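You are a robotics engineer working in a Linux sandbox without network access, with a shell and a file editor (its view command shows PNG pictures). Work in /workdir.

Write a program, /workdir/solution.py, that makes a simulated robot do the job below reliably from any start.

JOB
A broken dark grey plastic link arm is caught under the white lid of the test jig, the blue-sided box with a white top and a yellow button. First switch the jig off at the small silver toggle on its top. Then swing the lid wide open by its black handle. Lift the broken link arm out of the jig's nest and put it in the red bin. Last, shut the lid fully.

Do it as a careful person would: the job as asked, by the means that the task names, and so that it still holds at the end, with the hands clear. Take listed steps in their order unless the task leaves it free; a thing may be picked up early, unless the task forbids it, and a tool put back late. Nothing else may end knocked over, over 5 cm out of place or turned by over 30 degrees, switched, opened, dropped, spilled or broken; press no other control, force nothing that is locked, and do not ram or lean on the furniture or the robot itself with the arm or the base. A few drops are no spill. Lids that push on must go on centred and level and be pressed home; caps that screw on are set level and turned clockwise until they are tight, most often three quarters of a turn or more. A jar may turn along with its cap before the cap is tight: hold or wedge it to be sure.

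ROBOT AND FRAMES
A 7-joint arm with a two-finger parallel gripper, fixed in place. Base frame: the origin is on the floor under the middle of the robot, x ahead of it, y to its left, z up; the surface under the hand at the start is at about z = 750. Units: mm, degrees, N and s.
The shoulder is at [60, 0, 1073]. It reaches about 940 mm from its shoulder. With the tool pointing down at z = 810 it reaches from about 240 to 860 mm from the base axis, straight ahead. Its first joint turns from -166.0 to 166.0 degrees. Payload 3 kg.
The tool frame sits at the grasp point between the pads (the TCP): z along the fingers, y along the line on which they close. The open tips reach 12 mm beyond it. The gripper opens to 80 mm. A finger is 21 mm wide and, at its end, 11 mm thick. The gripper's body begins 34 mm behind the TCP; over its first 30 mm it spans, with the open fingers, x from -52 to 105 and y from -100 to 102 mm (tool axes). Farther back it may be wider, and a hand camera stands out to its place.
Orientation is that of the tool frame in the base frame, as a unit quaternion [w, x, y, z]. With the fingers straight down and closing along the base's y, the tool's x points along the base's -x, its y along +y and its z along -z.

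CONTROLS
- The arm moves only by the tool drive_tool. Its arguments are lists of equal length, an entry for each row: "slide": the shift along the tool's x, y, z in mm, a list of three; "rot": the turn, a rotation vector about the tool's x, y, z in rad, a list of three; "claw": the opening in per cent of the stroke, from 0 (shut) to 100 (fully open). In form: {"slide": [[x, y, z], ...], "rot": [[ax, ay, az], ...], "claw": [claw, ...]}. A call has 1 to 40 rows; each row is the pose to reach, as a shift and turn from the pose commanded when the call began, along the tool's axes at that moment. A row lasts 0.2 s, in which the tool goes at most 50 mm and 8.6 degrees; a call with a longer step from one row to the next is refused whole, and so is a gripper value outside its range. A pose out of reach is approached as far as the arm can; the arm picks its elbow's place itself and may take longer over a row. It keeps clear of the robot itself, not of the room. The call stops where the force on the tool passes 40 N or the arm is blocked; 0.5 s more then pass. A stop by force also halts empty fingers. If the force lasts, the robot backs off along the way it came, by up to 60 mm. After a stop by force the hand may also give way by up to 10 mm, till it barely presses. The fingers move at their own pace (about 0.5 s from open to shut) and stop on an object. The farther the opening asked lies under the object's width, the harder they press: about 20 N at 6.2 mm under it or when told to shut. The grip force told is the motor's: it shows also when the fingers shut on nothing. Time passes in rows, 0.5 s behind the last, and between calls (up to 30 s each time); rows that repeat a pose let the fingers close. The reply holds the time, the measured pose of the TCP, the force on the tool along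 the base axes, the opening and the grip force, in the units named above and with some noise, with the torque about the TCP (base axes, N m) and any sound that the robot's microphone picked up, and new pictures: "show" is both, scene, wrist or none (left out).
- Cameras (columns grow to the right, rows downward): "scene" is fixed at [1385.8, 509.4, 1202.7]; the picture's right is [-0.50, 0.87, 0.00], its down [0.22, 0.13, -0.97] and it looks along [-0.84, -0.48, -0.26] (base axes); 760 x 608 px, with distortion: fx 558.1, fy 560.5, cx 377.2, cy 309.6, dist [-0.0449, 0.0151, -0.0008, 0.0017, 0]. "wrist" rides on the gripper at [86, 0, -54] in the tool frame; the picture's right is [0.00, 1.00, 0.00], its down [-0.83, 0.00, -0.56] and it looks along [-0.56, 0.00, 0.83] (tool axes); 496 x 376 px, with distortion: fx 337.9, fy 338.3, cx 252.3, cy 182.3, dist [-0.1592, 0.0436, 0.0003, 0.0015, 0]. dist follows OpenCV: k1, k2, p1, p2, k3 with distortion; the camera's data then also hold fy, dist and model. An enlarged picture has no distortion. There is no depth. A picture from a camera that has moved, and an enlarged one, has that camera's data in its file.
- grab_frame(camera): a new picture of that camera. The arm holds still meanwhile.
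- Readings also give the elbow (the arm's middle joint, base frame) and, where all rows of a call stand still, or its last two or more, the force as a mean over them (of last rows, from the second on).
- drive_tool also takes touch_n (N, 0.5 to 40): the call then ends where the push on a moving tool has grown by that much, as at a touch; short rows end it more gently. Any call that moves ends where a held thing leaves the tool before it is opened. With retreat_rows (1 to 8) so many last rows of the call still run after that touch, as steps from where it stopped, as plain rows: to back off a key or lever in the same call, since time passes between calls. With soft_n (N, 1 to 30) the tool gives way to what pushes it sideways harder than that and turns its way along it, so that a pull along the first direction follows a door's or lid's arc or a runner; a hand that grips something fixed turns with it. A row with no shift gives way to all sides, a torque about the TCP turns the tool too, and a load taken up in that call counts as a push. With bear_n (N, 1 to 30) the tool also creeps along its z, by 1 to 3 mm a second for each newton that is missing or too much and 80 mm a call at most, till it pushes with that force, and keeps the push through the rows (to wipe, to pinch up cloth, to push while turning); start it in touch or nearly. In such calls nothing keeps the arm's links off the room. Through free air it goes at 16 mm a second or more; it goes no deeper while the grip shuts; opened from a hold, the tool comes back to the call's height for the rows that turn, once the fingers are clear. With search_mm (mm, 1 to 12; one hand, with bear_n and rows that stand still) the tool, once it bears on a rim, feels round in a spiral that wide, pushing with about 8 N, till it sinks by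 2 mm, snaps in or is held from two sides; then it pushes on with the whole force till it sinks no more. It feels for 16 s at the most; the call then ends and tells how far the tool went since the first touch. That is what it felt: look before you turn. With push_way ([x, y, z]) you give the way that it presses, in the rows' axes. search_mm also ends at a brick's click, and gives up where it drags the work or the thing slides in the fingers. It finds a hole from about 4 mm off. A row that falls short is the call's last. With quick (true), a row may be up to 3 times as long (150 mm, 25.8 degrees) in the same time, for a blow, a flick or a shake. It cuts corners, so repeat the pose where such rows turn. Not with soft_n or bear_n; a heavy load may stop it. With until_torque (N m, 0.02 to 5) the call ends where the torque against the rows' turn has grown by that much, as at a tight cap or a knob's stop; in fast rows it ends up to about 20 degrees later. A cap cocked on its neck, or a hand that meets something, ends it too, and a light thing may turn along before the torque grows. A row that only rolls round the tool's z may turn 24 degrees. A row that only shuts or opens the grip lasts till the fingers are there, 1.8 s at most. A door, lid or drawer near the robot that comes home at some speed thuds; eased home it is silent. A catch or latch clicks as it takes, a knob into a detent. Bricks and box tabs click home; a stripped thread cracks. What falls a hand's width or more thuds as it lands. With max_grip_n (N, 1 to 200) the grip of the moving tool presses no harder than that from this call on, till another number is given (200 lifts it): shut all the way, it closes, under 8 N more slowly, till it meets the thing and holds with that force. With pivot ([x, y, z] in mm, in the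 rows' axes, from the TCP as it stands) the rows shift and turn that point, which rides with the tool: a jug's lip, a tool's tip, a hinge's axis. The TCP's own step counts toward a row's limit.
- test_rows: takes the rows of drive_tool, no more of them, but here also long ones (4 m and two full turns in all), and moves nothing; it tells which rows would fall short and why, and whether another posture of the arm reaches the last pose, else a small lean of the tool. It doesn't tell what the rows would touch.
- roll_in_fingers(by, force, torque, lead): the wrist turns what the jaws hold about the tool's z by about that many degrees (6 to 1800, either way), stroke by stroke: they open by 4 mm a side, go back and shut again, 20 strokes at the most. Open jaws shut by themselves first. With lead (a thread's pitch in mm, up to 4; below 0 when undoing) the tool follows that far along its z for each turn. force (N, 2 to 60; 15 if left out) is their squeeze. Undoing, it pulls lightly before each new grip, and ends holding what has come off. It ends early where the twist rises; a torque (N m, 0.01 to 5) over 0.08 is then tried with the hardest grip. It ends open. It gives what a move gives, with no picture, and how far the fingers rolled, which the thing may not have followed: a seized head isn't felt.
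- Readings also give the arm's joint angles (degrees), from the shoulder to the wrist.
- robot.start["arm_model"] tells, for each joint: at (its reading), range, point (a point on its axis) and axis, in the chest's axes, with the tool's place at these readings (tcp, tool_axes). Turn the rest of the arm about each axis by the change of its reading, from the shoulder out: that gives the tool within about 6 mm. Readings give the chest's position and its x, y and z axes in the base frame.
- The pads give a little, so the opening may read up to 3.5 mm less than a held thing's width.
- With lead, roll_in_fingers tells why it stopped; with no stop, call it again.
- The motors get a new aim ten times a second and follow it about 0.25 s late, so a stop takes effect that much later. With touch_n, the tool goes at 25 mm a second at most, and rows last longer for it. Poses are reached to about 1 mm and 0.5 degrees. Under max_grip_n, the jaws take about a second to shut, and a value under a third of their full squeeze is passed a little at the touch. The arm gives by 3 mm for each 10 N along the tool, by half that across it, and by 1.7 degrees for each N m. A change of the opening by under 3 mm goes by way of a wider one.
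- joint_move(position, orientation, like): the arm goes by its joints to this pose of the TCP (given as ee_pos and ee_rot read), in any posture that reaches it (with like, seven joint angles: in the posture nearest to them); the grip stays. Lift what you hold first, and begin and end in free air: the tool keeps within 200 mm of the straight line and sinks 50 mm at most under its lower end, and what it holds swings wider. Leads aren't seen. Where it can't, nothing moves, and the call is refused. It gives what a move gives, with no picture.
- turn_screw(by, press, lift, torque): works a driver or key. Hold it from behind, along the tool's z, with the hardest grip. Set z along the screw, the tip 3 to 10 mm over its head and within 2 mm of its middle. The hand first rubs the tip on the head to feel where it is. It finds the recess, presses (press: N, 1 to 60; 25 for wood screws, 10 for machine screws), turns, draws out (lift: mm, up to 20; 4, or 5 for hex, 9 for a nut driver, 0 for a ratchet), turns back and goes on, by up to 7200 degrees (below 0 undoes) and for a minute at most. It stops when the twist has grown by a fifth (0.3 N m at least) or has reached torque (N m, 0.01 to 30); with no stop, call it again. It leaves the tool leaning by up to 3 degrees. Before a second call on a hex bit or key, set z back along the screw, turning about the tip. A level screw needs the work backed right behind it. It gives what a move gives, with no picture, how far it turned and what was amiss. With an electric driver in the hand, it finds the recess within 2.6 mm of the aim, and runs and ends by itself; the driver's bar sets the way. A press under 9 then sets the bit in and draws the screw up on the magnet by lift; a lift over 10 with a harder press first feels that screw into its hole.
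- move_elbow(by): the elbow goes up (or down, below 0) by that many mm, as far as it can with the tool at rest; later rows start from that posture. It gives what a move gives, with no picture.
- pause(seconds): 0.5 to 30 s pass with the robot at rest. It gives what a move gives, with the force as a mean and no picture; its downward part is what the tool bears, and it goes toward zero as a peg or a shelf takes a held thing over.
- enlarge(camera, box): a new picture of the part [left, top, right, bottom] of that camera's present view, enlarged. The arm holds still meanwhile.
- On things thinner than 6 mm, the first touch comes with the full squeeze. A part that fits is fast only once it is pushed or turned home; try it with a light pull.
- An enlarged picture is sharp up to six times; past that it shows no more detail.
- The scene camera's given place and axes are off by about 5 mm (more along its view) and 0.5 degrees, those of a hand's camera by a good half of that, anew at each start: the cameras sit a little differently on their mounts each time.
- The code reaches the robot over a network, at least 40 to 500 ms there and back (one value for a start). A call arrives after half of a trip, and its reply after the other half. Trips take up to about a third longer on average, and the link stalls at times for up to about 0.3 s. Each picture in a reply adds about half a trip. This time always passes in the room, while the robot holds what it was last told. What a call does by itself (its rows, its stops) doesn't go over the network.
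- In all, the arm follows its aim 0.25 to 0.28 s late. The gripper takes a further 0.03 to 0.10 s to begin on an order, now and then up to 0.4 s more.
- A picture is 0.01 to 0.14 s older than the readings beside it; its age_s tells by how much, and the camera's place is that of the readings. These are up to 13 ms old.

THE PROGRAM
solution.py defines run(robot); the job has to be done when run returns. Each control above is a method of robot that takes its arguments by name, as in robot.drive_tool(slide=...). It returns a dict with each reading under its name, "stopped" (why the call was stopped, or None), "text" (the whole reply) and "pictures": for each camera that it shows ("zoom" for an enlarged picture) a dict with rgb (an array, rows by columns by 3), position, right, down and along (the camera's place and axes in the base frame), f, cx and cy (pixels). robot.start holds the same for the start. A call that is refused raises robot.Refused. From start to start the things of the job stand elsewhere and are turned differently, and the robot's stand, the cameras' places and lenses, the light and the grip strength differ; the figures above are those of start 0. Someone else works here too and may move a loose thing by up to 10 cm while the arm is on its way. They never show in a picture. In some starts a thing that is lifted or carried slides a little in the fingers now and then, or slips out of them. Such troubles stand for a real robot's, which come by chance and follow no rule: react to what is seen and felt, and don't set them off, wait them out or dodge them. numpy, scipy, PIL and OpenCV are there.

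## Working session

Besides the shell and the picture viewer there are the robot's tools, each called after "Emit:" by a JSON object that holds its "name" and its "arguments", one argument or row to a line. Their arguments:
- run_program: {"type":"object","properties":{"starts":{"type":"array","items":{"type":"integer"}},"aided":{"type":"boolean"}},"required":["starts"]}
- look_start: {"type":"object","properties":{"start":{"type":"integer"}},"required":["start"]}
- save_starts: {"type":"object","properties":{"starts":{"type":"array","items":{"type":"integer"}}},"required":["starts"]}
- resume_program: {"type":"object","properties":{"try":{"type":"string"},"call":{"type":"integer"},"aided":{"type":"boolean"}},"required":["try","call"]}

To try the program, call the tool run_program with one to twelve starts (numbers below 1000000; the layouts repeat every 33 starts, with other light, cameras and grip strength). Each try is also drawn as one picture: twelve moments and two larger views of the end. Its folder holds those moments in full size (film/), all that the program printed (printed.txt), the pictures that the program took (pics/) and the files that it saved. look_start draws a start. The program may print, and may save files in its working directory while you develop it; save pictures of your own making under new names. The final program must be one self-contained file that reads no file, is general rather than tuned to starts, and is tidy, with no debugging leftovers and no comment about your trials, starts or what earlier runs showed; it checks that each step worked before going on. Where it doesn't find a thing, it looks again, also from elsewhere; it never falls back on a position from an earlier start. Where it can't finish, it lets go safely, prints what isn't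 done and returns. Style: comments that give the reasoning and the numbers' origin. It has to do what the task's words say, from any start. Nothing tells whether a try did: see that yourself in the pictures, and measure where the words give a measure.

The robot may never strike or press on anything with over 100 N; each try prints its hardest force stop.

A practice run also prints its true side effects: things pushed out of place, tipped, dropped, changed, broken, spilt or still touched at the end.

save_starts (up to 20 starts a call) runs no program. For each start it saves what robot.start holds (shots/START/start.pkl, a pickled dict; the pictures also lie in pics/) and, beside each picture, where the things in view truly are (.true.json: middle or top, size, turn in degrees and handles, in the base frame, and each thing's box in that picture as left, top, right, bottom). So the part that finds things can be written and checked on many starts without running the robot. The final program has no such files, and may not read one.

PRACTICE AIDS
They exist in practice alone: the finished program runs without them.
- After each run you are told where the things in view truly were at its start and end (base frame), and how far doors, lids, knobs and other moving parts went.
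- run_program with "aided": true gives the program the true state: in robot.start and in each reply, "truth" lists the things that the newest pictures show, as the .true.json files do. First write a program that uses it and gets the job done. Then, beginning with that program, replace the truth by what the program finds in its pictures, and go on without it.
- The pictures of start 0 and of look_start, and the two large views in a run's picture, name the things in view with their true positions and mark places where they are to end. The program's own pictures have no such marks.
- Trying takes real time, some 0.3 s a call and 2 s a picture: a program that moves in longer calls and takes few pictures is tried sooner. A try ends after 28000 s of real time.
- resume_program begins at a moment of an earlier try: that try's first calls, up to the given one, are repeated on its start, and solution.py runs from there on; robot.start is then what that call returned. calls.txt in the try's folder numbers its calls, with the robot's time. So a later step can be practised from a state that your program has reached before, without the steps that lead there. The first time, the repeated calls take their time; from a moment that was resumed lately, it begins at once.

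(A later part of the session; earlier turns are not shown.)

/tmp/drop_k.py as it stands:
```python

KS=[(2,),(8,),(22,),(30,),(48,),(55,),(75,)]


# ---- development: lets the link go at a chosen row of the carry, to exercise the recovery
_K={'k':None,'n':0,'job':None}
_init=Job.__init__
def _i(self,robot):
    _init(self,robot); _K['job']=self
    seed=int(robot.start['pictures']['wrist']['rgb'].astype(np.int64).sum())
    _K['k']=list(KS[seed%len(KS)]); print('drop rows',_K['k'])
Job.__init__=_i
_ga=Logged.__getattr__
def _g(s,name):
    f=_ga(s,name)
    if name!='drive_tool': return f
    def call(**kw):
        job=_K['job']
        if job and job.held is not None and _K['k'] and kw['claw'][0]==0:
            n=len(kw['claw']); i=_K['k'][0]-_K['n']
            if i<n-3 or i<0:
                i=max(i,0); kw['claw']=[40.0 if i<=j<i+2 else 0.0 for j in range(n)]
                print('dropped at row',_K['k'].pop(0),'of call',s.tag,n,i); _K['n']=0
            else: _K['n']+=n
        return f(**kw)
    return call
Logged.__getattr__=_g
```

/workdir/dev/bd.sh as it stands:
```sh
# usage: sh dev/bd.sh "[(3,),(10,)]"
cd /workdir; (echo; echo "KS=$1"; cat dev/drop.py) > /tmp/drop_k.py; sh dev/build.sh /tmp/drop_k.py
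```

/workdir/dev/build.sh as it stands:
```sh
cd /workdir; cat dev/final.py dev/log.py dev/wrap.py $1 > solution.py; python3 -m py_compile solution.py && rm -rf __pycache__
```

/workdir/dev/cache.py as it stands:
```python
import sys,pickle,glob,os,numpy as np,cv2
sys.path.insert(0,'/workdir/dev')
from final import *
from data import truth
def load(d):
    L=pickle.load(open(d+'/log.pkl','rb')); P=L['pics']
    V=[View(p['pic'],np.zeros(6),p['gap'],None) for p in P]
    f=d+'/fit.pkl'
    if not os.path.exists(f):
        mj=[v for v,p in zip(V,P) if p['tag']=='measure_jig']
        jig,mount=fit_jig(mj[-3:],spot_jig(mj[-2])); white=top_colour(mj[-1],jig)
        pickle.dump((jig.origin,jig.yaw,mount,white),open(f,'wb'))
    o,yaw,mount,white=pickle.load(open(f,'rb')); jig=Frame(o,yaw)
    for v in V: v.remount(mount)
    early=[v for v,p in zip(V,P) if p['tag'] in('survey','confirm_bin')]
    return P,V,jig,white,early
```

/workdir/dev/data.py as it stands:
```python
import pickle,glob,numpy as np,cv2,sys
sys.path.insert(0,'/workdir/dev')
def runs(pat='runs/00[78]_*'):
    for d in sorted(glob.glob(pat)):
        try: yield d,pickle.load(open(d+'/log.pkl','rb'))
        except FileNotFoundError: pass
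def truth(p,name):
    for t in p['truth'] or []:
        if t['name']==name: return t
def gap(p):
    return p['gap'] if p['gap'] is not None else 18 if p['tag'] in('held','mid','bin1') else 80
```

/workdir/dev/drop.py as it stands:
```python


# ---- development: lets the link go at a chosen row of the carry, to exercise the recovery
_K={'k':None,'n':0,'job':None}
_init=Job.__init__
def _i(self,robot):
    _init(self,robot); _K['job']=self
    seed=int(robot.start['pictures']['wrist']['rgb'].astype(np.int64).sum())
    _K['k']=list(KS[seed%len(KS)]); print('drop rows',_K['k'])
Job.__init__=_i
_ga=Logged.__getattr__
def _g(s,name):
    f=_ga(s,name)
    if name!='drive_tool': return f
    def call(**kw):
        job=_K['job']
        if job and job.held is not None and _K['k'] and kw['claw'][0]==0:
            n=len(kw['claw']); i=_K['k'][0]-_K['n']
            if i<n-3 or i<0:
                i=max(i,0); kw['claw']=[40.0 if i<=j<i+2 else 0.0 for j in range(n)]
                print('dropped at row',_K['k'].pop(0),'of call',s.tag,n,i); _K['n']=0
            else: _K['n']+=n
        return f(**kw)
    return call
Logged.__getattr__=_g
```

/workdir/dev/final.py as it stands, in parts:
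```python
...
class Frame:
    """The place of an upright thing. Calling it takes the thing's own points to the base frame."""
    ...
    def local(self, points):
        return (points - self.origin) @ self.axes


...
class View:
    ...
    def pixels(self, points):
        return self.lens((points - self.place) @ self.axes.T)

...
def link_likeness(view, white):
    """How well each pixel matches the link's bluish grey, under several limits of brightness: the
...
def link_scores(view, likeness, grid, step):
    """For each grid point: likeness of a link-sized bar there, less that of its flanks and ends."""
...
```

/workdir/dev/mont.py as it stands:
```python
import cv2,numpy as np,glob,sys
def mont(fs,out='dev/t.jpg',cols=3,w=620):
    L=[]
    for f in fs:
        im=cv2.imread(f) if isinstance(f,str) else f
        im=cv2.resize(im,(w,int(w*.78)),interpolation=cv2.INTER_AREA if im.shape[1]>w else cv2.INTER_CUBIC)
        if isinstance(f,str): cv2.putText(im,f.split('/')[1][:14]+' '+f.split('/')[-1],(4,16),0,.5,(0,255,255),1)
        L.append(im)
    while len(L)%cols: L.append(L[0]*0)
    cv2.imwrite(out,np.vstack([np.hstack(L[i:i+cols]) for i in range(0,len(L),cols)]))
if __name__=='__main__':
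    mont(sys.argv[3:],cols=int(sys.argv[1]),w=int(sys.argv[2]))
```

Emit:
{"name": "run_program", "arguments": {
  "starts": [1,3,4,5,8],
  "aided": true
}}

```text
start 1: the program ran to its end; ended at 164 s after 66 calls; force stops 0; side effects: none; picture: runs/016_start1/film.png
truly, at the start (base frame, mm): pad tester switch middle [594.0, -578.0, 799.0], turned to 22.0 degrees (shut -22.0, open 22.0); tester lid middle [610.0, -475.0, 814.0], turned to 11.8 degrees (shut 0.0, open 105.0); broken link arm middle [593.0, -470.0, 793.0], turned 0.0 degrees; reject bin middle [835.0, 372.0, 812.0], turned -150.0 degrees; test button middle [530.0, -578.0, 794.0], slid to -0.0 (shut 0.0, open 4.0)
truly, at the end (base frame, mm): pad tester switch middle [582.0, -578.0, 799.0], turned to -22.0 degrees (shut -22.0, open 22.0); tester lid middle [608.0, -475.0, 801.0], turned to -0.0 degrees (shut 0.0, open 105.0); reject bin middle [835.0, 372.0, 813.0], turned -150.0 degrees; test button middle [530.0, -578.0, 794.0], slid to -0.0 (shut 0.0, open 4.0); wide cable end middle [607.0, -684.0, 754.0], turned 141.0 degrees; small cable end middle [644.0, -700.0, 753.0], turned 131.0 degrees; wide cable end middle [675.0, -687.0, 754.0], turned 125.0 degrees; empty pulp tray middle [565.0, -230.0, 801.0], turned -88.0 degrees; loose lead end middle [655.0, -736.0, 754.0]; speed dial middle [828.0, -485.0, 825.0], turned to 0.0 degrees (shut -120.0, open 120.0); small cable end middle [707.0, -705.0, 753.0], turned 115.0 degrees; direction switch middle [834.0, -542.0, 824.0], turned to 22.0 degrees (shut -22.0, open 22.0); wide cable end middle [740.0, -671.0, 754.0], turned 111.0 degrees; loose lead end middle [674.0, -743.0, 754.0]; stop button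 middle [825.0, -428.0, 819.0], slid to -0.0 (shut 0.0, open 4.0); start button middle [825.0, -382.0, 819.0], slid to -0.0 (shut 0.0, open 4.0)
truly, parts that move: pad tester switch turns from -22 (shut) to 22 (open) degrees: 22 at the start, -22 to 22 on the way, -22 at the end; tester lid turns from 0 (shut) to 105 (open) degrees: 11.8 at the start, -0 to 103.3 on the way, -0 at the end; test button slides from 0 (shut) to 4 (open) mm: -0 at the start, -0 to -0 on the way, -0 at the end; check scale tare button slides from 0 (shut) to 2 (open) mm: -0 at the start, -0 to -0 on the way, -0 at the end; swivel collar turns from -90 (shut) to 90 (open) degrees: -0 at the start, -0 to -0 on the way, -0 at the end; lead tester switch turns from -22 (shut) to 22 (open) degrees: -22 at the start, -22 to -22 on the way, -22 at the end; speed dial turns from -120 (shut) to 120 (open) degrees: 0 at the start, 0 to 0 on the way, 0 at the end; stop button slides from 0 (shut) to 4 (open) mm: -0 at the start, -0 to -0 on the way, -0 at the end
bin offset toward 89 -18
Done: the jig is off, the link is in the red bin and the lid is shut.

start 3: the program ran to its end; ended at 168 s after 67 calls; force stops 0; side effects: none; picture: runs/016_start3/film.png
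truly, at the start (base frame, mm): pad tester switch middle [594.0, -578.0, 799.0], turned to 22.0 degrees (shut -22.0, open 22.0); tester lid middle [610.0, -475.0, 814.0], turned to 11.8 degrees (shut 0.0, open 105.0); broken link arm middle [593.0, -470.0, 793.0], turned 0.0 degrees; reject bin middle [790.0, 353.0, 812.0], turned -2.0 degrees; empty pulp tray middle [565.0, -230.0, 801.0], turned -88.0 degrees
truly, at the end (base frame, mm): pad tester switch middle [582.0, -578.0, 799.0], turned to -22.0 degrees (shut -22.0, open 22.0); tester lid middle [608.0, -475.0, 801.0], turned to -0.0 degrees (shut 0.0, open 105.0); broken link arm middle [792.0, 374.0, 762.0], turned 175.0 degrees; reject bin middle [790.0, 353.0, 813.0], turned -2.0 degrees; test button middle [530.0, -578.0, 794.0], slid to -0.0 (shut 0.0, open 4.0); wide cable end middle [607.0, -684.0, 754.0], turned 141.0 degrees; small cable end middle [644.0, -700.0, 753.0], turned 131.0 degrees; wide cable end middle [675.0, -687.0, 754.0], turned 125.0 degrees; empty pulp tray middle [565.0, -230.0, 801.0], turned -88.0 degrees; loose lead end middle [655.0, -736.0, 754.0]; speed dial middle [828.0, -485.0, 825.0], turned to 0.0 degrees (shut -120.0, open 120.0); small cable end middle [707.0, -705.0, 753.0], turned 115.0 degrees; wide cable end middle [740.0, -671.0, 754.0], turned 111.0 degrees; direction switch middle [834.0, -542.0, 824.0], turned to 22.0 degrees (shut -22.0, open 22.0); loose lead end middle [674.0, -743.0, 754.0]; stop button middle [825.0, -428.0, 819.0], slid to -0.0 (shut 0.0, open 4.0)
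truly, parts that move: pad tester switch turns from -22 (shut) to 22 (open) degrees: 22 at the start, -22 to 22 on the way, -22 at the end; tester lid turns from 0 (shut) to 105 (open) degrees: 11.8 at the start, -0 to 104.6 on the way, -0 at the end; check scale tare button slides from 0 (shut) to 2 (open) mm: -0 at the start, -0 to -0 on the way, -0 at the end; swivel collar turns from -90 (shut) to 90 (open) degrees: -0 at the start, -0 to -0 on the way, -0 at the end; lead tester switch turns from -22 (shut) to 22 (open) degrees: -22 at the start, -22 to -22 on the way, -22 at the end; test button slides from 0 (shut) to 4 (open) mm: -0 at the start, -0 to -0 on the way, -0 at the end; speed dial turns from -120 (shut) to 120 (open) degrees: 0 at the start, 0 to 0 on the way, 0 at the end; stop button slides from 0 (shut) to 4 (open) mm: -0 at the start, -0 to -0 on the way, -0 at the end
bin offset toward 174 -12
Done: the jig is off, the link is in the red bin and the lid is shut.

start 4: the program ran to its end; ended at 156 s after 66 calls; force stops 0; side effects: none; picture: runs/016_start4/film.png
truly, at the start (base frame, mm): pad tester switch middle [594.0, -528.0, 799.0], turned to 22.0 degrees (shut -22.0, open 22.0); tester lid middle [610.0, -425.0, 814.0], turned to 11.8 degrees (shut 0.0, open 105.0); broken link arm middle [593.0, -420.0, 793.0], turned 0.0 degrees; reject bin middle [818.0, 370.0, 812.0], turned 89.0 degrees; empty pulp tray middle [565.0, -180.0, 801.0], turned -88.0 degrees
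truly, at the end (base frame, mm): pad tester switch middle [582.0, -528.0, 799.0], turned to -22.0 degrees (shut -22.0, open 22.0); tester lid middle [608.0, -425.0, 801.0], turned to -0.0 degrees (shut 0.0, open 105.0); broken link arm middle [797.0, 362.0, 763.0], turned -153.0 degrees; reject bin middle [818.0, 370.0, 812.0], turned 89.0 degrees; test button middle [530.0, -528.0, 794.0], slid to -0.0 (shut 0.0, open 4.0); wide cable end middle [607.0, -634.0, 754.0], turned 141.0 degrees; small cable end middle [644.0, -650.0, 753.0], turned 131.0 degrees; wide cable end middle [675.0, -637.0, 754.0], turned 125.0 degrees; empty pulp tray middle [565.0, -180.0, 801.0], turned -88.0 degrees; loose lead end middle [654.0, -686.0, 754.0]; speed dial middle [828.0, -435.0, 825.0], turned to 0.0 degrees (shut -120.0, open 120.0); small cable end middle [707.0, -655.0, 753.0], turned 115.0 degrees; wide cable end middle [740.0, -621.0, 754.0], turned 111.0 degrees; direction switch middle [834.0, -492.0, 824.0], turned to 22.0 degrees (shut -22.0, open 22.0); loose lead end middle [674.0, -694.0, 754.0]; stop button middle [825.0, -378.0, 819.0], slid to -0.0 (shut 0.0, open 4.0)
truly, parts that move: pad tester switch turns from -22 (shut) to 22 (open) degrees: 22 at the start, -22 to 22 on the way, -22 at the end; tester lid turns from 0 (shut) to 105 (open) degrees: 11.8 at the start, -0 to 102.6 on the way, -0 at the end; check scale tare button slides from 0 (shut) to 2 (open) mm: -0 at the start, -0 to -0 on the way, -0 at the end; swivel collar turns from -90 (shut) to 90 (open) degrees: -0 at the start, -0 to -0 on the way, -0 at the end; start button slides from 0 (shut) to 4 (open) mm: -0 at the start, -0 to -0 on the way, -0 at the end; test button slides from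 0 (shut) to 4 (open) mm: -0 at the start, -0 to -0 on the way, -0 at the end; speed dial turns from -120 (shut) to 120 (open) degrees: 0 at the start, 0 to 0 on the way, 0 at the end; stop button slides from 0 (shut) to 4 (open) mm: -0 at the start, -0 to -0 on the way, -0 at the end
bin offset toward 277 1
Done: the jig is off, the link is in the red bin and the lid is shut.

start 5: the program ran to its end; ended at 166 s after 67 calls; force stops 0; side effects: none; picture: runs/016_start5/film.png
truly, at the start (base frame, mm): pad tester switch middle [594.0, -578.0, 799.0], turned to 22.0 degrees (shut -22.0, open 22.0); tester lid middle [610.0, -475.0, 814.0], turned to 11.8 degrees (shut 0.0, open 105.0); broken link arm middle [593.0, -470.0, 793.0], turned 0.0 degrees; reject bin middle [833.0, 349.0, 812.0], turned 70.0 degrees; check scale tare button middle [499.0, -30.0, 769.0], slid to -0.0 (shut 0.0, open 2.0); lot card block middle [545.0, 198.0, 756.0], turned 0.0 degrees; check scale middle [585.0, 25.0, 759.0], turned -90.0 degrees; rubber stamp middle [650.0, 180.0, 789.0], turned -90.0 degrees
truly, at the end (base frame, mm): pad tester switch middle [582.0, -578.0, 799.0], turned to -22.0 degrees (shut -22.0, open 22.0); tester lid middle [608.0, -475.0, 801.0], turned to -0.0 degrees (shut 0.0, open 105.0); reject bin middle [833.0, 349.0, 813.0], turned 70.0 degrees; test button middle [530.0, -578.0, 794.0], slid to -0.0 (shut 0.0, open 4.0); wide cable end middle [607.0, -684.0, 754.0], turned 141.0 degrees; small cable end middle [644.0, -700.0, 753.0], turned 131.0 degrees; wide cable end middle [675.0, -687.0, 754.0], turned 125.0 degrees; empty pulp tray middle [565.0, -230.0, 801.0], turned -88.0 degrees; loose lead end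 middle [655.0, -736.0, 754.0]; speed dial middle [828.0, -485.0, 825.0], turned to 0.0 degrees (shut -120.0, open 120.0); small cable end middle [707.0, -705.0, 753.0], turned 115.0 degrees; wide cable end middle [740.0, -671.0, 754.0], turned 111.0 degrees; loose lead end middle [674.0, -743.0, 754.0]; direction switch middle [834.0, -542.0, 824.0], turned to 22.0 degrees (shut -22.0, open 22.0); stop button middle [825.0, -428.0, 819.0], slid to -0.0 (shut 0.0, open 4.0); emergency stop knob middle [845.0, -608.0, 840.0], slid to 0.0 (shut 0.0, open 8.0)
truly, parts that move: pad tester switch turns from -22 (shut) to 22 (open) degrees: 22 at the start, -22 to 22 on the way, -22 at the end; tester lid turns from 0 (shut) to 105 (open) degrees: 11.8 at the start, -0 to 101.5 on the way, -0 at the end; check scale tare button slides from 0 (shut) to 2 (open) mm: -0 at the start, -0 to -0 on the way, -0 at the end; swivel collar turns from -90 (shut) to 90 (open) degrees: -0 at the start, -0 to -0 on the way, -0 at the end; test button slides from 0 (shut) to 4 (open) mm: -0 at the start, -0 to -0 on the way, -0 at the end; speed dial turns from -120 (shut) to 120 (open) degrees: 0 at the start, 0 to 0 on the way, 0 at the end; stop button slides from 0 (shut) to 4 (open) mm: -0 at the start, -0 to -0 on the way, -0 at the end; direction switch turns from -22 (shut) to 22 (open) degrees: 22 at the start, 22 to 22 on the way, 22 at the end
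bin offset toward 249 4
Done: the jig is off, the link is in the red bin and the lid is shut.

start 8: the program ran to its end; ended at 185 s after 67 calls; force stops 0; side effects: none; picture: runs/016_start8/film.png
truly, at the start (base frame, mm): pad tester switch middle [594.0, -628.0, 799.0], turned to 22.0 degrees (shut -22.0, open 22.0); tester lid middle [610.0, -525.0, 814.0], turned to 11.8 degrees (shut 0.0, open 105.0); broken link arm middle [593.0, -520.0, 793.0], turned 0.0 degrees; reject bin middle [811.0, 317.0, 813.0], turned 162.0 degrees; empty pulp tray middle [565.0, -280.0, 801.0], turned -88.0 degrees; check scale tare button middle [499.0, -80.0, 769.0], slid to -0.0 (shut 0.0, open 2.0); check scale middle [585.0, -25.0, 759.0], turned -90.0 degrees; swivel collar middle [845.0, -102.0, 894.0], turned to -0.0 degrees (shut -90.0, open 90.0); short usb lead middle [704.0, -261.0, 752.0]; link arm middle [745.0, -100.0, 758.0], turned -78.0 degrees; wide usb plug middle [768.0, -195.0, 754.0], turned -90.0 degrees
truly, at the end (base frame, mm): pad tester switch middle [582.0, -628.0, 799.0], turned to -22.0 degrees (shut -22.0, open 22.0); tester lid middle [608.0, -525.0, 801.0], turned to -0.0 degrees (shut 0.0, open 105.0); broken link arm middle [814.0, 330.0, 762.0], turned 176.0 degrees; reject bin middle [811.0, 317.0, 813.0], turned 162.0 degrees; test button middle [530.0, -628.0, 794.0], slid to -0.0 (shut 0.0, open 4.0); wide cable end middle [607.0, -734.0, 754.0], turned 141.0 degrees; small cable end middle [644.0, -750.0, 753.0], turned 131.0 degrees; wide cable end middle [675.0, -737.0, 754.0], turned 125.0 degrees; empty pulp tray middle [565.0, -280.0, 801.0], turned -88.0 degrees; loose lead end middle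 [655.0, -786.0, 754.0]; speed dial middle [828.0, -535.0, 825.0], turned to 0.0 degrees (shut -120.0, open 120.0); small cable end middle [707.0, -755.0, 753.0], turned 115.0 degrees; wide cable end middle [740.0, -721.0, 754.0], turned 111.0 degrees; direction switch middle [834.0, -592.0, 824.0], turned to 22.0 degrees (shut -22.0, open 22.0); loose lead end middle [674.0, -793.0, 754.0]; stop button middle [825.0, -478.0, 819.0], slid to -0.0 (shut 0.0, open 4.0)
truly, parts that move: pad tester switch turns from -22 (shut) to 22 (open) degrees: 22 at the start, -22 to 22 on the way, -22 at the end; tester lid turns from 0 (shut) to 105 (open) degrees: 11.8 at the start, -0 to 99.9 on the way, -0 at the end; check scale tare button slides from 0 (shut) to 2 (open) mm: -0 at the start, -0 to -0 on the way, -0 at the end; swivel collar turns from -90 (shut) to 90 (open) degrees: -0 at the start, -0 to -0 on the way, -0 at the end; speed dial turns from -120 (shut) to 120 (open) degrees: 0 at the start, 0 to 0 on the way, 0 at the end; stop button slides from 0 (shut) to 4 (open) mm: -0 at the start, -0 to -0 on the way, -0 at the end; direction switch turns from -22 (shut) to 22 (open) degrees: 22 at the start, 22 to 22 on the way, 22 at the end; start button slides from 0 (shut) to 4 (open) mm: -0 at the start, -0 to -0 on the way, -0 at the end
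bin offset toward 304 -1
Done: the jig is off, the link is in the red bin and the lid is shut.
```

```bash
cd /workdir && cat > dev/summ.py <<'E'
import sys,pickle,glob,numpy as np
sys.path.insert(0,'/workdir/dev')
from final import Frame
from data import truth
np.set_printoptions(precision=0,suppress=True)
for d in sorted(glob.glob(sys.argv[1])):
    P=pickle.load(open(d+'/log.pkl','rb'))['pics']
    T=[truth(p,'broken link arm') for p in P if truth(p,'broken link arm')]; B=[truth(p,'reject bin') for p in P if truth(p,'reject bin')][-1]
    b=Frame([*B['centre'][:2],750],B['yaw']); log=open(d+'/calls_log.txt').read()
    rest=[]
    for p in P:
        t=truth(p,'broken link arm')
        if t and p['tag']=='search_link' and (not rest or rest[-1]!=t['centre']): rest.append(t['centre'])
    print(d[5:],'link in bin frame',b.local(np.array(T[-1]['centre'])),'picks',log.count('# pick_link ->'),'failed',log.count('# pick_link -> False'),'lay at',rest,open(d+'/printed.txt').read().strip().split('\n')[-1][:70])
E
python3 dev/summ.py 'runs/016_*'; sh dev/bd.sh "[(76,),(77,),(78,),(79,),(80,),(81,)]"
```

```text
016_start1 link in bin frame [-32. -18.  12.] picks 1 failed 0 lay at [] Done: the jig is off, the link is in the red bin and the lid is shut.
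016_start3 link in bin frame [ 1. 21. 12.] picks 1 failed 0 lay at [] Done: the jig is off, the link is in the red bin and the lid is shut.
016_start4 link in bin frame [-8. 21. 13.] picks 1 failed 0 lay at [] Done: the jig is off, the link is in the red bin and the lid is shut.
016_start5 link in bin frame [ -7. -31.  12.] picks 1 failed 0 lay at [] Done: the jig is off, the link is in the red bin and the lid is shut.
016_start8 link in bin frame [  1. -13.  12.] picks 1 failed 0 lay at [] Done: the jig is off, the link is in the red bin and the lid is shut.
```

Emit:
{"name": "run_program", "arguments": {
  "starts": [0,2,6,7,9,10,11,12],
  "aided": true
}}

```text
start 0: the program ran to its end; ended at 276 s after 103 calls; force stops 0; side effects: none; picture: runs/017_start0/film.png
truly, at the start (base frame, mm): pad tester switch middle [593.0, -628.0, 799.0], turned to 22.0 degrees (shut -22.0, open 22.0); tester lid middle [610.0, -525.0, 814.0], turned to 11.8 degrees (shut 0.0, open 105.0); broken link arm middle [593.0, -520.0, 793.0], turned 0.0 degrees; reject bin middle [821.0, 334.0, 812.0], turned 172.0 degrees
truly, at the end (base frame, mm): pad tester switch middle [582.0, -628.0, 799.0], turned to -22.0 degrees (shut -22.0, open 22.0); tester lid middle [608.0, -525.0, 801.0], turned to -0.0 degrees (shut 0.0, open 105.0); reject bin middle [821.0, 334.0, 813.0], turned 172.0 degrees; test button middle [530.0, -628.0, 794.0], slid to -0.0 (shut 0.0, open 4.0); wide cable end middle [607.0, -734.0, 754.0], turned 141.0 degrees; small cable end middle [644.0, -750.0, 753.0], turned 131.0 degrees; wide cable end middle [675.0, -737.0, 754.0], turned 125.0 degrees; empty pulp tray middle [565.0, -280.0, 801.0], turned -88.0 degrees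; loose lead end middle [654.0, -786.0, 754.0]; speed dial middle [828.0, -535.0, 825.0], turned to 0.0 degrees (shut -120.0, open 120.0); small cable end middle [707.0, -755.0, 753.0], turned 115.0 degrees; wide cable end middle [740.0, -721.0, 754.0], turned 111.0 degrees; direction switch middle [833.0, -592.0, 824.0], turned to 22.0 degrees (shut -22.0, open 22.0); loose lead end middle [674.0, -794.0, 754.0]; stop button middle [825.0, -478.0, 819.0], slid to -0.0 (shut 0.0, open 4.0); emergency stop knob middle [845.0, -658.0, 840.0], slid to 0.0 (shut 0.0, open 8.0)
truly, parts that move: pad tester switch turns from -22 (shut) to 22 (open) degrees: 22 at the start, -22 to 22 on the way, -22 at the end; tester lid turns from 0 (shut) to 105 (open) degrees: 11.8 at the start, -0 to 100.2 on the way, -0 at the end; check scale tare button slides from 0 (shut) to 2 (open) mm: -0 at the start, -0 to -0 on the way, -0 at the end; swivel collar turns from -90 (shut) to 90 (open) degrees: -0 at the start, -0 to -0 on the way, -0 at the end; speed dial turns from -120 (shut) to 120 (open) degrees: 0 at the start, 0 to 0 on the way, 0 at the end; stop button slides from 0 (shut) to 4 (open) mm: -0 at the start, -0 to -0 on the way, -0 at the end; direction switch turns from -22 (shut) to 22 (open) degrees: 22 at the start, 22 to 22 on the way, 22 at the end; start button slides from 0 (shut) to 4 (open) mm: -0 at the start, -0 to -0 on the way, -0 at the end
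drop rows [80]
raise carry_link Slipped('the link has slipped') [ 396. -142.  920.] 90.3
dropped at row 80 of call carry_link 37 22
raise carry_link Slipped('the link has slipped') [426. 161. 985.] 133.3
raise carry_link Slipped('the link has slipped') [455.  94. 834.] 164.8
Done: the jig is off, the link is in the red bin and the lid is shut.

start 2: the program ran to its end; ended at 212 s after 81 calls; force stops 0; side effects: none; picture: runs/017_start2/film.png
truly, at the start (base frame, mm): pad tester switch middle [644.0, -578.0, 799.0], turned to 22.0 degrees (shut -22.0, open 22.0); tester lid middle [660.0, -475.0, 814.0], turned to 11.8 degrees (shut 0.0, open 105.0); broken link arm middle [643.0, -470.0, 793.0], turned 0.0 degrees; reject bin middle [895.0, 321.0, 812.0], turned -106.0 degrees; empty pulp tray middle [615.0, -230.0, 801.0], turned -88.0 degrees; check scale tare button middle [549.0, -30.0, 769.0], slid to -0.0 (shut 0.0, open 2.0)
truly, at the end (base frame, mm): pad tester switch middle [632.0, -578.0, 799.0], turned to -22.0 degrees (shut -22.0, open 22.0); tester lid middle [658.0, -475.0, 801.0], turned to -0.0 degrees (shut 0.0, open 105.0); reject bin middle [896.0, 321.0, 812.0], turned -106.0 degrees; test button middle [580.0, -578.0, 794.0], slid to -0.0 (shut 0.0, open 4.0); wide cable end middle [657.0, -684.0, 754.0], turned 141.0 degrees; small cable end middle [694.0, -700.0, 753.0], turned 131.0 degrees; wide cable end middle [725.0, -687.0, 754.0], turned 125.0 degrees; empty pulp tray middle [615.0, -230.0, 801.0], turned -88.0 degrees; loose lead end middle [704.0, -736.0, 754.0]; speed dial middle [878.0, -485.0, 825.0], turned to 0.0 degrees (shut -120.0, open 120.0); small cable end middle [757.0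, -705.0, 753.0], turned 115.0 degrees; wide cable end middle [790.0, -671.0, 754.0], turned 111.0 degrees; direction switch middle [884.0, -542.0, 824.0], turned to 22.0 degrees (shut -22.0, open 22.0); loose lead end middle [724.0, -744.0, 754.0]; stop button middle [875.0, -428.0, 819.0], slid to -0.0 (shut 0.0, open 4.0); emergency stop knob middle [895.0, -608.0, 840.0], slid to 0.0 (shut 0.0, open 8.0)
truly, parts that move: pad tester switch turns from -22 (shut) to 22 (open) degrees: 22 at the start, -22 to 22 on the way, -22 at the end; tester lid turns from 0 (shut) to 105 (open) degrees: 11.8 at the start, -0 to 94.4 on the way, -0 at the end; check scale tare button slides from 0 (shut) to 2 (open) mm: -0 at the start, -0 to -0 on the way, -0 at the end; swivel collar turns from -90 (shut) to 90 (open) degrees: -0 at the start, -0 to -0 on the way, -0 at the end; test button slides from 0 (shut) to 4 (open) mm: -0 at the start, -0 to -0 on the way, -0 at the end; speed dial turns from -120 (shut) to 120 (open) degrees: 0 at the start, 0 to 0 on the way, 0 at the end; stop button slides from 0 (shut) to 4 (open) mm: -0 at the start, -0 to -0 on the way, -0 at the end; direction switch turns from -22 (shut) to 22 (open) degrees: 22 at the start, 22 to 22 on the way, 22 at the end
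drop rows [78]
dropped at row 78 of call lay_link_in_bin 17 10
raise lay_link_in_bin Slipped('the link has slipped') [854. 322. 983.] 101.8
Done: the jig is off, the link is in the red bin and the lid is shut.

start 6: the program ran to its end; ended at 217 s after 73 calls; force stops 0; side effects: none; picture: runs/017_start6/film.png
truly, at the start (base frame, mm): pad tester switch middle [594.0, -578.0, 799.0], turned to 22.0 degrees (shut -22.0, open 22.0); tester lid middle [610.0, -475.0, 814.0], turned to 11.8 degrees (shut 0.0, open 105.0); broken link arm middle [593.0, -470.0, 793.0], turned 0.0 degrees; reject bin middle [804.0, 359.0, 812.0], turned 175.0 degrees; empty pulp tray middle [565.0, -230.0, 801.0], turned -88.0 degrees
truly, at the end (base frame, mm): pad tester switch middle [582.0, -578.0, 799.0], turned to -22.0 degrees (shut -22.0, open 22.0); tester lid middle [608.0, -475.0, 801.0], turned to -0.0 degrees (shut 0.0, open 105.0); broken link arm middle [662.0, 330.0, 766.0], turned 140.0 degrees; reject bin middle [805.0, 359.0, 813.0], turned 175.0 degrees; test button middle [530.0, -578.0, 794.0], slid to -0.0 (shut 0.0, open 4.0); wide cable end middle [607.0, -684.0, 754.0], turned 141.0 degrees; small cable end middle [644.0, -700.0, 753.0], turned 131.0 degrees; wide cable end middle [675.0, -687.0, 754.0], turned 125.0 degrees; empty pulp tray middle [565.0, -230.0, 801.0], turned -88.0 degrees; loose lead end middle [655.0, -736.0, 754.0]; speed dial middle [828.0, -485.0, 825.0], turned to 0.0 degrees (shut -120.0, open 120.0); small cable end middle [707.0, -705.0, 753.0], turned 115.0 degrees; wide cable end middle [740.0, -671.0, 754.0], turned 111.0 degrees; direction switch middle [834.0, -542.0, 824.0], turned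 to 22.0 degrees (shut -22.0, open 22.0); loose lead end middle [674.0, -743.0, 754.0]; stop button middle [825.0, -428.0, 819.0], slid to -0.0 (shut 0.0, open 4.0)
truly, parts that move: pad tester switch turns from -22 (shut) to 22 (open) degrees: 22 at the start, -22 to 22 on the way, -22 at the end; tester lid turns from 0 (shut) to 105 (open) degrees: 11.8 at the start, -0 to 103.2 on the way, -0 at the end; check scale tare button slides from 0 (shut) to 2 (open) mm: -0 at the start, -0 to -0 on the way, -0 at the end; swivel collar turns from -90 (shut) to 90 (open) degrees: -0 at the start, -0 to -0 on the way, -0 at the end; test button slides from 0 (shut) to 4 (open) mm: -0 at the start, -0 to -0 on the way, -0 at the end; speed dial turns from -120 (shut) to 120 (open) degrees: 0 at the start, 0 to 0 on the way, 0 at the end; stop button slides from 0 (shut) to 4 (open) mm: -0 at the start, -0 to -0 on the way, -0 at the end; direction switch turns from -22 (shut) to 22 (open) degrees: 22 at the start, 22 to 22 on the way, 22 at the end
drop rows [78]
dropped at row 78 of call lay_link_in_bin 16 9
raise lay_link_in_bin Slipped('the link has slipped') [819. 373. 985.] 105.8
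The link left the fingers over the bin and lies nowhere round it, so it is hidden inside.
Done: the jig is off, the link is in the red bin and the lid is shut.

start 7: the program ran to its end; ended at 290 s after 101 calls; force stops 0; side effects: none; picture: runs/017_start7/film.png
truly, at the start (base frame, mm): pad tester switch middle [594.0, -578.0, 799.0], turned to 22.0 degrees (shut -22.0, open 22.0); tester lid middle [610.0, -475.0, 814.0], turned to 11.8 degrees (shut 0.0, open 105.0); broken link arm middle [593.0, -470.0, 793.0], turned 0.0 degrees; reject bin middle [790.0, 391.0, 812.0], turned 172.0 degrees; check scale tare button middle [499.0, -30.0, 769.0], slid to -0.0 (shut 0.0, open 2.0); check scale middle [585.0, 25.0, 759.0], turned -90.0 degrees; empty pulp tray middle [565.0, -230.0, 801.0], turned -88.0 degrees; lot card block middle [545.0, 198.0, 756.0], turned 0.0 degrees
truly, at the end (base frame, mm): pad tester switch middle [582.0, -578.0, 799.0], turned to -22.0 degrees (shut -22.0, open 22.0); tester lid middle [608.0, -475.0, 801.0], turned to -0.0 degrees (shut 0.0, open 105.0); reject bin middle [790.0, 391.0, 813.0], turned 172.0 degrees; test button middle [530.0, -578.0, 794.0], slid to -0.0 (shut 0.0, open 4.0); wide cable end middle [607.0, -684.0, 754.0], turned 141.0 degrees; small cable end middle [644.0, -700.0, 753.0], turned 131.0 degrees; wide cable end middle [675.0, -687.0, 754.0], turned 125.0 degrees; empty pulp tray middle [565.0, -230.0, 801.0], turned -88.0 degrees; loose lead end middle [654.0, -736.0, 754.0]; speed dial middle [828.0, -485.0, 825.0], turned to 0.0 degrees (shut -120.0, open 120.0); small cable end middle [707.0, -705.0, 753.0], turned 115.0 degrees; wide cable end middle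 [740.0, -671.0, 754.0], turned 111.0 degrees; direction switch middle [834.0, -542.0, 824.0], turned to 22.0 degrees (shut -22.0, open 22.0); loose lead end middle [674.0, -744.0, 754.0]; stop button middle [825.0, -428.0, 819.0], slid to -0.0 (shut 0.0, open 4.0); start button middle [825.0, -382.0, 819.0], slid to -0.0 (shut 0.0, open 4.0)
truly, parts that move: pad tester switch turns from -22 (shut) to 22 (open) degrees: 22 at the start, -22 to 22 on the way, -22 at the end; tester lid turns from 0 (shut) to 105 (open) degrees: 11.8 at the start, -0 to 101.9 on the way, -0 at the end; check scale tare button slides from 0 (shut) to 2 (open) mm: -0 at the start, -0 to -0 on the way, -0 at the end; swivel collar turns from -90 (shut) to 90 (open) degrees: -0 at the start, -0 to -0 on the way, -0 at the end; lead tester switch turns from -22 (shut) to 22 (open) degrees: -22 at the start, -22 to -22 on the way, -22 at the end; test button slides from 0 (shut) to 4 (open) mm: -0 at the start, -0 to -0 on the way, -0 at the end; speed dial turns from -120 (shut) to 120 (open) degrees: 0 at the start, 0 to 0 on the way, 0 at the end; stop button slides from 0 (shut) to 4 (open) mm: -0 at the start, -0 to -0 on the way, -0 at the end
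drop rows [76]
raise carry_link Slipped('the link has slipped') [412. 170. 978.] 107.4
dropped at row 76 of call carry_link 6 0
raise carry_link Slipped('the link has slipped') [418. 137. 920.] 142.6
raise carry_link Slipped('the link has slipped') [417. 136. 823.] 182.9
Done: the jig is off, the link is in the red bin and the lid is shut.

start 9: the program ran to its end; ended at 209 s after 78 calls; force stops 0; side effects: none; picture: runs/017_start9/film.png
truly, at the start (base frame, mm): pad tester switch middle [594.0, -578.0, 799.0], turned to 22.0 degrees (shut -22.0, open 22.0); tester lid middle [610.0, -475.0, 814.0], turned to 11.8 degrees (shut 0.0, open 105.0); broken link arm middle [593.0, -470.0, 793.0], turned 0.0 degrees; reject bin middle [832.0, 349.0, 812.0], turned -149.0 degrees; empty pulp tray middle [565.0, -230.0, 801.0], turned -88.0 degrees
truly, at the end (base frame, mm): pad tester switch middle [582.0, -578.0, 799.0], turned to -22.0 degrees (shut -22.0, open 22.0); tester lid middle [608.0, -475.0, 801.0], turned to -0.0 degrees (shut 0.0, open 105.0); broken link arm middle [862.0, 285.0, 762.0], turned -4.0 degrees; reject bin middle [832.0, 349.0, 813.0], turned -149.0 degrees; test button middle [530.0, -578.0, 794.0], slid to -0.0 (shut 0.0, open 4.0); wide cable end middle [607.0, -684.0, 754.0], turned 141.0 degrees; small cable end middle [644.0, -700.0, 753.0], turned 131.0 degrees; wide cable end middle [675.0, -687.0, 754.0], turned 125.0 degrees; empty pulp tray middle [565.0, -230.0, 801.0], turned -88.0 degrees; loose lead end middle [655.0, -736.0, 754.0]; speed dial middle [828.0, -485.0, 825.0], turned to 0.0 degrees (shut -120.0, open 120.0); small cable end middle [707.0, -705.0, 753.0], turned 115.0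 degrees; wide cable end middle [740.0, -671.0, 754.0], turned 111.0 degrees; direction switch middle [834.0, -542.0, 824.0], turned to 22.0 degrees (shut -22.0, open 22.0); loose lead end middle [674.0, -743.0, 754.0]; stop button middle [825.0, -428.0, 819.0], slid to -0.0 (shut 0.0, open 4.0)
truly, parts that move: pad tester switch turns from -22 (shut) to 22 (open) degrees: 22 at the start, -22 to 22 on the way, -22 at the end; tester lid turns from 0 (shut) to 105 (open) degrees: 11.8 at the start, -0 to 103.3 on the way, -0 at the end; check scale tare button slides from 0 (shut) to 2 (open) mm: -0 at the start, -0 to -0 on the way, -0 at the end; swivel collar turns from -90 (shut) to 90 (open) degrees: -0 at the start, -0 to -0 on the way, -0 at the end; lead tester switch turns from -22 (shut) to 22 (open) degrees: -22 at the start, -22 to -22 on the way, -22 at the end; test button slides from 0 (shut) to 4 (open) mm: -0 at the start, -0 to -0 on the way, -0 at the end; speed dial turns from -120 (shut) to 120 (open) degrees: 0 at the start, 0 to 0 on the way, 0 at the end; stop button slides from 0 (shut) to 4 (open) mm: -0 at the start, -0 to -0 on the way, -0 at the end
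drop rows [79]
dropped at row 79 of call lay_link_in_bin 17 11
raise lay_link_in_bin Slipped('the link has slipped') [592. 232. 985.] 104.6
Done: the jig is off, the link is in the red bin and the lid is shut.

start 10: the program ran to its end; ended at 251 s after 91 calls; force stops 0; side effects: none; picture: runs/017_start10/film.png
truly, at the start (base frame, mm): pad tester switch middle [594.0, -628.0, 799.0], turned to 22.0 degrees (shut -22.0, open 22.0); tester lid middle [610.0, -525.0, 814.0], turned to 11.8 degrees (shut 0.0, open 105.0); broken link arm middle [593.0, -520.0, 793.0], turned 0.0 degrees; reject bin middle [787.0, 328.0, 812.0], turned -179.0 degrees; empty pulp tray middle [565.0, -280.0, 801.0], turned -88.0 degrees; check scale tare button middle [499.0, -80.0, 769.0], slid to -0.0 (shut 0.0, open 2.0)
truly, at the end (base frame, mm): pad tester switch middle [582.0, -628.0, 799.0], turned to -22.0 degrees (shut -22.0, open 22.0); tester lid middle [608.0, -525.0, 801.0], turned to -0.0 degrees (shut 0.0, open 105.0); broken link arm middle [788.0, 349.0, 763.0], turned -33.0 degrees; reject bin middle [787.0, 328.0, 813.0], turned -180.0 degrees; test button middle [530.0, -628.0, 794.0], slid to -0.0 (shut 0.0, open 4.0); wide cable end middle [607.0, -734.0, 754.0], turned 141.0 degrees; small cable end middle [644.0, -750.0, 753.0], turned 131.0 degrees; wide cable end middle [675.0, -737.0, 754.0], turned 125.0 degrees; empty pulp tray middle [565.0, -280.0, 801.0], turned -88.0 degrees; loose lead end middle [655.0, -786.0, 754.0]; speed dial middle [828.0, -535.0, 825.0], turned to 0.0 degrees (shut -120.0, open 120.0); small cable end middle [707.0, -755.0, 753.0], turned 115.0 degrees; wide cable end middle [740.0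, -721.0, 754.0], turned 111.0 degrees; direction switch middle [834.0, -592.0, 824.0], turned to 22.0 degrees (shut -22.0, open 22.0); loose lead end middle [674.0, -793.0, 754.0]; stop button middle [825.0, -478.0, 819.0], slid to -0.0 (shut 0.0, open 4.0)
truly, parts that move: pad tester switch turns from -22 (shut) to 22 (open) degrees: 22 at the start, -22 to 22 on the way, -22 at the end; tester lid turns from 0 (shut) to 105 (open) degrees: 11.8 at the start, -0 to 100.7 on the way, -0 at the end; check scale tare button slides from 0 (shut) to 2 (open) mm: -0 at the start, -0 to -0 on the way, -0 at the end; swivel collar turns from -90 (shut) to 90 (open) degrees: -0 at the start, -0 to -0 on the way, -0 at the end; test button slides from 0 (shut) to 4 (open) mm: -0 at the start, -0 to -0 on the way, -0 at the end; speed dial turns from -120 (shut) to 120 (open) degrees: 0 at the start, 0 to 0 on the way, 0 at the end; stop button slides from 0 (shut) to 4 (open) mm: -0 at the start, -0 to -0 on the way, -0 at the end; direction switch turns from -22 (shut) to 22 (open) degrees: 22 at the start, 22 to 22 on the way, 22 at the end
drop rows [78]
raise carry_link Slipped('the link has slipped') [ 560. -519.  863.] 87.4
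dropped at row 78 of call lay_link_in_bin 16 1
raise lay_link_in_bin Slipped('the link has slipped') [821. 368. 985.] 136.9
Done: the jig is off, the link is in the red bin and the lid is shut.

start 11: the program ran to its end; ended at 221 s after 75 calls; force stops 0; side effects: none; picture: runs/017_start11/film.png
truly, at the start (base frame, mm): pad tester switch middle [594.0, -578.0, 799.0], turned to 22.0 degrees (shut -22.0, open 22.0); tester lid middle [610.0, -475.0, 814.0], turned to 11.8 degrees (shut 0.0, open 105.0); broken link arm middle [593.0, -470.0, 793.0], turned 0.0 degrees; reject bin middle [805.0, 365.0, 812.0], turned -3.0 degrees
truly, at the end (base frame, mm): pad tester switch middle [582.0, -578.0, 799.0], turned to -22.0 degrees (shut -22.0, open 22.0); tester lid middle [608.0, -475.0, 801.0], turned to -0.0 degrees (shut 0.0, open 105.0); broken link arm middle [633.0, 253.0, 759.0], turned -5.0 degrees; reject bin middle [805.0, 365.0, 812.0], turned -3.0 degrees; test button middle [530.0, -578.0, 794.0], slid to -0.0 (shut 0.0, open 4.0); wide cable end middle [607.0, -684.0, 754.0], turned 141.0 degrees; small cable end middle [644.0, -700.0, 753.0], turned 131.0 degrees; empty pulp tray middle [565.0, -230.0, 801.0], turned -88.0 degrees; wide cable end middle [675.0, -687.0, 754.0], turned 125.0 degrees; loose lead end middle [655.0, -736.0, 754.0]; speed dial middle [828.0, -485.0, 825.0], turned to 0.0 degrees (shut -120.0, open 120.0); small cable end middle [707.0, -705.0, 753.0], turned 115.0 degrees; direction switch middle [834.0, -542.0, 824.0], turned to 22.0 degrees (shut -22.0, open 22.0); wide cable end middle [740.0, -671.0, 754.0], turned 111.0 degrees; loose lead end middle [674.0, -743.0, 754.0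]; stop button middle [825.0, -428.0, 819.0], slid to -0.0 (shut 0.0, open 4.0)
truly, parts that move: pad tester switch turns from -22 (shut) to 22 (open) degrees: 22 at the start, -22 to 22 on the way, -22 at the end; tester lid turns from 0 (shut) to 105 (open) degrees: 11.8 at the start, -0 to 102.8 on the way, -0 at the end; check scale tare button slides from 0 (shut) to 2 (open) mm: -0 at the start, -0 to -0 on the way, -0 at the end; swivel collar turns from -90 (shut) to 90 (open) degrees: -0 at the start, -0 to -0 on the way, -0 at the end; lead tester switch turns from -22 (shut) to 22 (open) degrees: -22 at the start, -22 to -22 on the way, -22 at the end; test button slides from 0 (shut) to 4 (open) mm: -0 at the start, -0 to -0 on the way, -0 at the end; speed dial turns from -120 (shut) to 120 (open) degrees: 0 at the start, 0 to 0 on the way, 0 at the end; stop button slides from 0 (shut) to 4 (open) mm: -0 at the start, -0 to -0 on the way, -0 at the end
drop rows [76]
dropped at row 76 of call lay_link_in_bin 17 6
raise lay_link_in_bin Slipped('the link has slipped') [840. 386. 985.] 109.9
The link left the fingers over the bin and lies nowhere round it, so it is hidden inside.
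Done: the jig is off, the link is in the red bin and the lid is shut.

start 12: the program ran to its end; ended at 232 s after 90 calls; force stops 0; side effects: none; picture: runs/017_start12/film.png
truly, at the start (base frame, mm): pad tester switch middle [594.0, -478.0, 799.0], turned to 22.0 degrees (shut -22.0, open 22.0); tester lid middle [610.0, -375.0, 814.0], turned to 11.8 degrees (shut 0.0, open 105.0); broken link arm middle [593.0, -370.0, 793.0], turned 0.0 degrees; reject bin middle [845.0, 412.0, 812.0], turned -84.0 degrees; test button middle [530.0, -478.0, 794.0], slid to -0.0 (shut 0.0, open 4.0); empty pulp tray middle [565.0, -130.0, 801.0], turned -88.0 degrees
truly, at the end (base frame, mm): pad tester switch middle [582.0, -478.0, 799.0], turned to -22.0 degrees (shut -22.0, open 22.0); tester lid middle [608.0, -375.0, 801.0], turned to -0.0 degrees (shut 0.0, open 105.0); broken link arm middle [791.0, 391.0, 763.0], turned -164.0 degrees; reject bin middle [845.0, 412.0, 812.0], turned -84.0 degrees; test button middle [530.0, -478.0, 794.0], slid to -0.0 (shut 0.0, open 4.0); wide cable end middle [607.0, -584.0, 754.0], turned 141.0 degrees; small cable end middle [644.0, -600.0, 753.0], turned 131.0 degrees; empty pulp tray middle [565.0, -130.0, 801.0], turned -88.0 degrees; wide cable end middle [675.0, -587.0, 754.0], turned 125.0 degrees; loose lead end middle [655.0, -636.0, 754.0]; speed dial middle [828.0, -385.0, 825.0], turned to 0.0 degrees (shut -120.0, open 120.0); small cable end middle [707.0, -605.0, 753.0], turned 115.0 degrees; direction switch middle [834.0, -442.0, 824.0], turned to 22.0 degrees (shut -22.0, open 22.0); wide cable end middle [740.0, -571.0, 754.0], turned 111.0 degrees; stop button middle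 [825.0, -328.0, 819.0], slid to -0.0 (shut 0.0, open 4.0); loose lead end middle [674.0, -643.0, 754.0]
truly, parts that move: pad tester switch turns from -22 (shut) to 22 (open) degrees: 22 at the start, -22 to 22 on the way, -22 at the end; tester lid turns from 0 (shut) to 105 (open) degrees: 11.8 at the start, -0 to 103.1 on the way, -0 at the end; test button slides from 0 (shut) to 4 (open) mm: -0 at the start, -0 to -0 on the way, -0 at the end; check scale tare button slides from 0 (shut) to 2 (open) mm: -0 at the start, -0 to -0 on the way, -0 at the end; swivel collar turns from -90 (shut) to 90 (open) degrees: -0 at the start, -0 to -0 on the way, -0 at the end; start button slides from 0 (shut) to 4 (open) mm: -0 at the start, -0 to -0 on the way, -0 at the end; lead tester switch turns from -22 (shut) to 22 (open) degrees: -22 at the start, -22 to -22 on the way, -22 at the end; stop button slides from 0 (shut) to 4 (open) mm: -0 at the start, -0 to -0 on the way, -0 at the end
drop rows [79]
raise carry_link Slipped('the link has slipped') [410. 141. 968.] 95.0
dropped at row 79 of call carry_link 12 0
raise carry_link Slipped('the link has slipped') [414. 187. 985.] 132.3
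Done: the jig is off, the link is in the red bin and the lid is shut.
```

```bash
cd /workdir && python3 dev/summ.py 'runs/017_*'; cat > /tmp/v.py <<'E'
import sys; sys.path.insert(0,'/workdir/dev')
from cache import *
from mont import mont
ims=[]
for d in sys.argv[1:]:
    P,V,jig,white,early=load(d)
    for i,(v,p) in enumerate(zip(V,P)):
        t=truth(p,'broken link arm')
        if p['tag']=='search_link':
            im=v.rgb.astype(np.uint8)[...,::-1].copy(); cv2.putText(im,f'{d[9:]} {i}',(5,18),0,.6,(0,255,255),2)
            if t:
                c=np.array(t['centre'],float)+[0,0,3]
                span=np.arange(-70,70.1,2.); cells=np.stack(np.meshgrid(span,span,0.0,indexing='ij'),-1)[:,:,0]; near=np.linalg.norm(cells,axis=2)<=10; g=Frame(c,t['yaw'])(cells)
                print(d,i,t['centre'],t['yaw'],t['tilt'],[float((link_scores(v,[k],g,2.)*near).max().round(2)) for k in link_likeness(v,white)],'early',[float((link_scores(e,link_likeness(e,white),g,2.)*near).max().round(2)) for e in early])
                q=v.pixels(c); cv2.circle(im,tuple(int(a) for a in q),60,(0,255,255),1)
                ims.append(im)
mont(ims[:12],cols=3,w=496)
E
python3 /tmp/v.py runs/017_start6 runs/017_start11
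```

```text
017_start0 link in bin frame [  2. -56.  12.] picks 4 failed 0 lay at [[366.0, -305.0, 759.0], [437.0, 114.0, 758.0], [446.0, 117.0, 758.0]] Done: the jig is off, the link is in the red bin and the lid is shut.
017_start10 link in bin frame [ -1. -21.  13.] picks 3 failed 0 lay at [[595.0, -507.0, 794.0], [407.0, 169.0, 759.0]] Done: the jig is off, the link is in the red bin and the lid is shut.
017_start11 link in bin frame [-166. -121.    9.] picks 1 failed 0 lay at [[633.0, 253.0, 759.0]] Done: the jig is off, the link is in the red bin and the lid is shut.
017_start12 link in bin frame [ 15. -56.  13.] picks 3 failed 0 lay at [[392.0, 99.0, 759.0]] Done: the jig is off, the link is in the red bin and the lid is shut.
017_start2 link in bin frame [ 39. -22.  12.] picks 2 failed 0 lay at [[683.0, 224.0, 772.0]] Done: the jig is off, the link is in the red bin and the lid is shut.
017_start6 link in bin frame [140.  41.  16.] picks 1 failed 0 lay at [[662.0, 330.0, 766.0]] Done: the jig is off, the link is in the red bin and the lid is shut.
017_start7 link in bin frame [ -2. -26.  13.] picks 4 failed 0 lay at [[397.0, 156.0, 758.0], [408.0, 162.0, 758.0], [407.0, 161.0, 758.0]] Done: the jig is off, the link is in the red bin and the lid is shut.
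017_start9 link in bin frame [ 7. 70. 12.] picks 2 failed 0 lay at [[580.0, 172.0, 770.0]] Done: the jig is off, the link is in the red bin and the lid is shut.
runs/017_start6 10 [662.0, 330.0, 766.0] 140.0 5 [0.01, 0.02, 0.24, 0.27] early [0.0, -0.0, -0.0, 0.02]
runs/017_start6 11 [662.0, 330.0, 766.0] 140.0 5 [0.12, 0.14, 0.2, 0.18] early [0.0, -0.0, -0.0, 0.02]
runs/017_start6 12 [662.0, 330.0, 766.0] 140.0 5 [0.06, 0.37, 0.38, 0.38] early [0.0, -0.0, -0.0, 0.02]
runs/017_start6 13 [662.0, 330.0, 766.0] 140.0 5 [0.01, 0.1, 0.18, 0.05] early [0.0, -0.0, -0.0, 0.02]
runs/017_start6 15 [662.0, 330.0, 766.0] 140.0 5 [0.0, 0.0, 0.0, 0.0] early [0.0, -0.0, -0.0, 0.02]
runs/017_start6 16 [662.0, 330.0, 766.0] 140.0 5 [0.12, 0.12, 0.16, 0.06] early [0.0, -0.0, -0.0, 0.02]
runs/017_start11 10 [633.0, 253.0, 759.0] -5.0 90 [0.0, 0.0, 0.34, 0.49] early [0.0, -0.0, 0.0, 0.0]
runs/017_start11 11 [633.0, 253.0, 759.0] -5.0 90 [0.16, 0.22, 0.17, 0.36] early [0.0, -0.0, 0.0, 0.0]
runs/017_start11 12 [633.0, 253.0, 759.0] -5.0 90 [0.05, 0.36, 0.55, 0.54] early [0.0, -0.0, 0.0, 0.0]
runs/017_start11 13 [633.0, 253.0, 759.0] -5.0 90 [0.19, 0.13, 0.4, 0.39] early [0.0, -0.0, 0.0, 0.0]
runs/017_start11 14 [633.0, 253.0, 759.0] -5.0 90 [0.02, 0.08, 0.03, 0.3] early [0.0, -0.0, 0.0, 0.0]
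runs/017_start11 15 [633.0, 253.0, 759.0] -5.0 90 [0.0, 0.0, 0.0, 0.0] early [0.0, -0.0, 0.0, 0.0]
runs/017_start11 16 [633.0, 253.0, 759.0] -5.0 90 [0.05, 0.05, 0.07, 0.6] early [0.0, -0.0, 0.0, 0.0]
runs/017_start11 17 [633.0, 253.0, 759.0] -5.0 90 [0.2, 0.16, 0.41, 0.38] early [0.0, -0.0, 0.0, 0.0]
```

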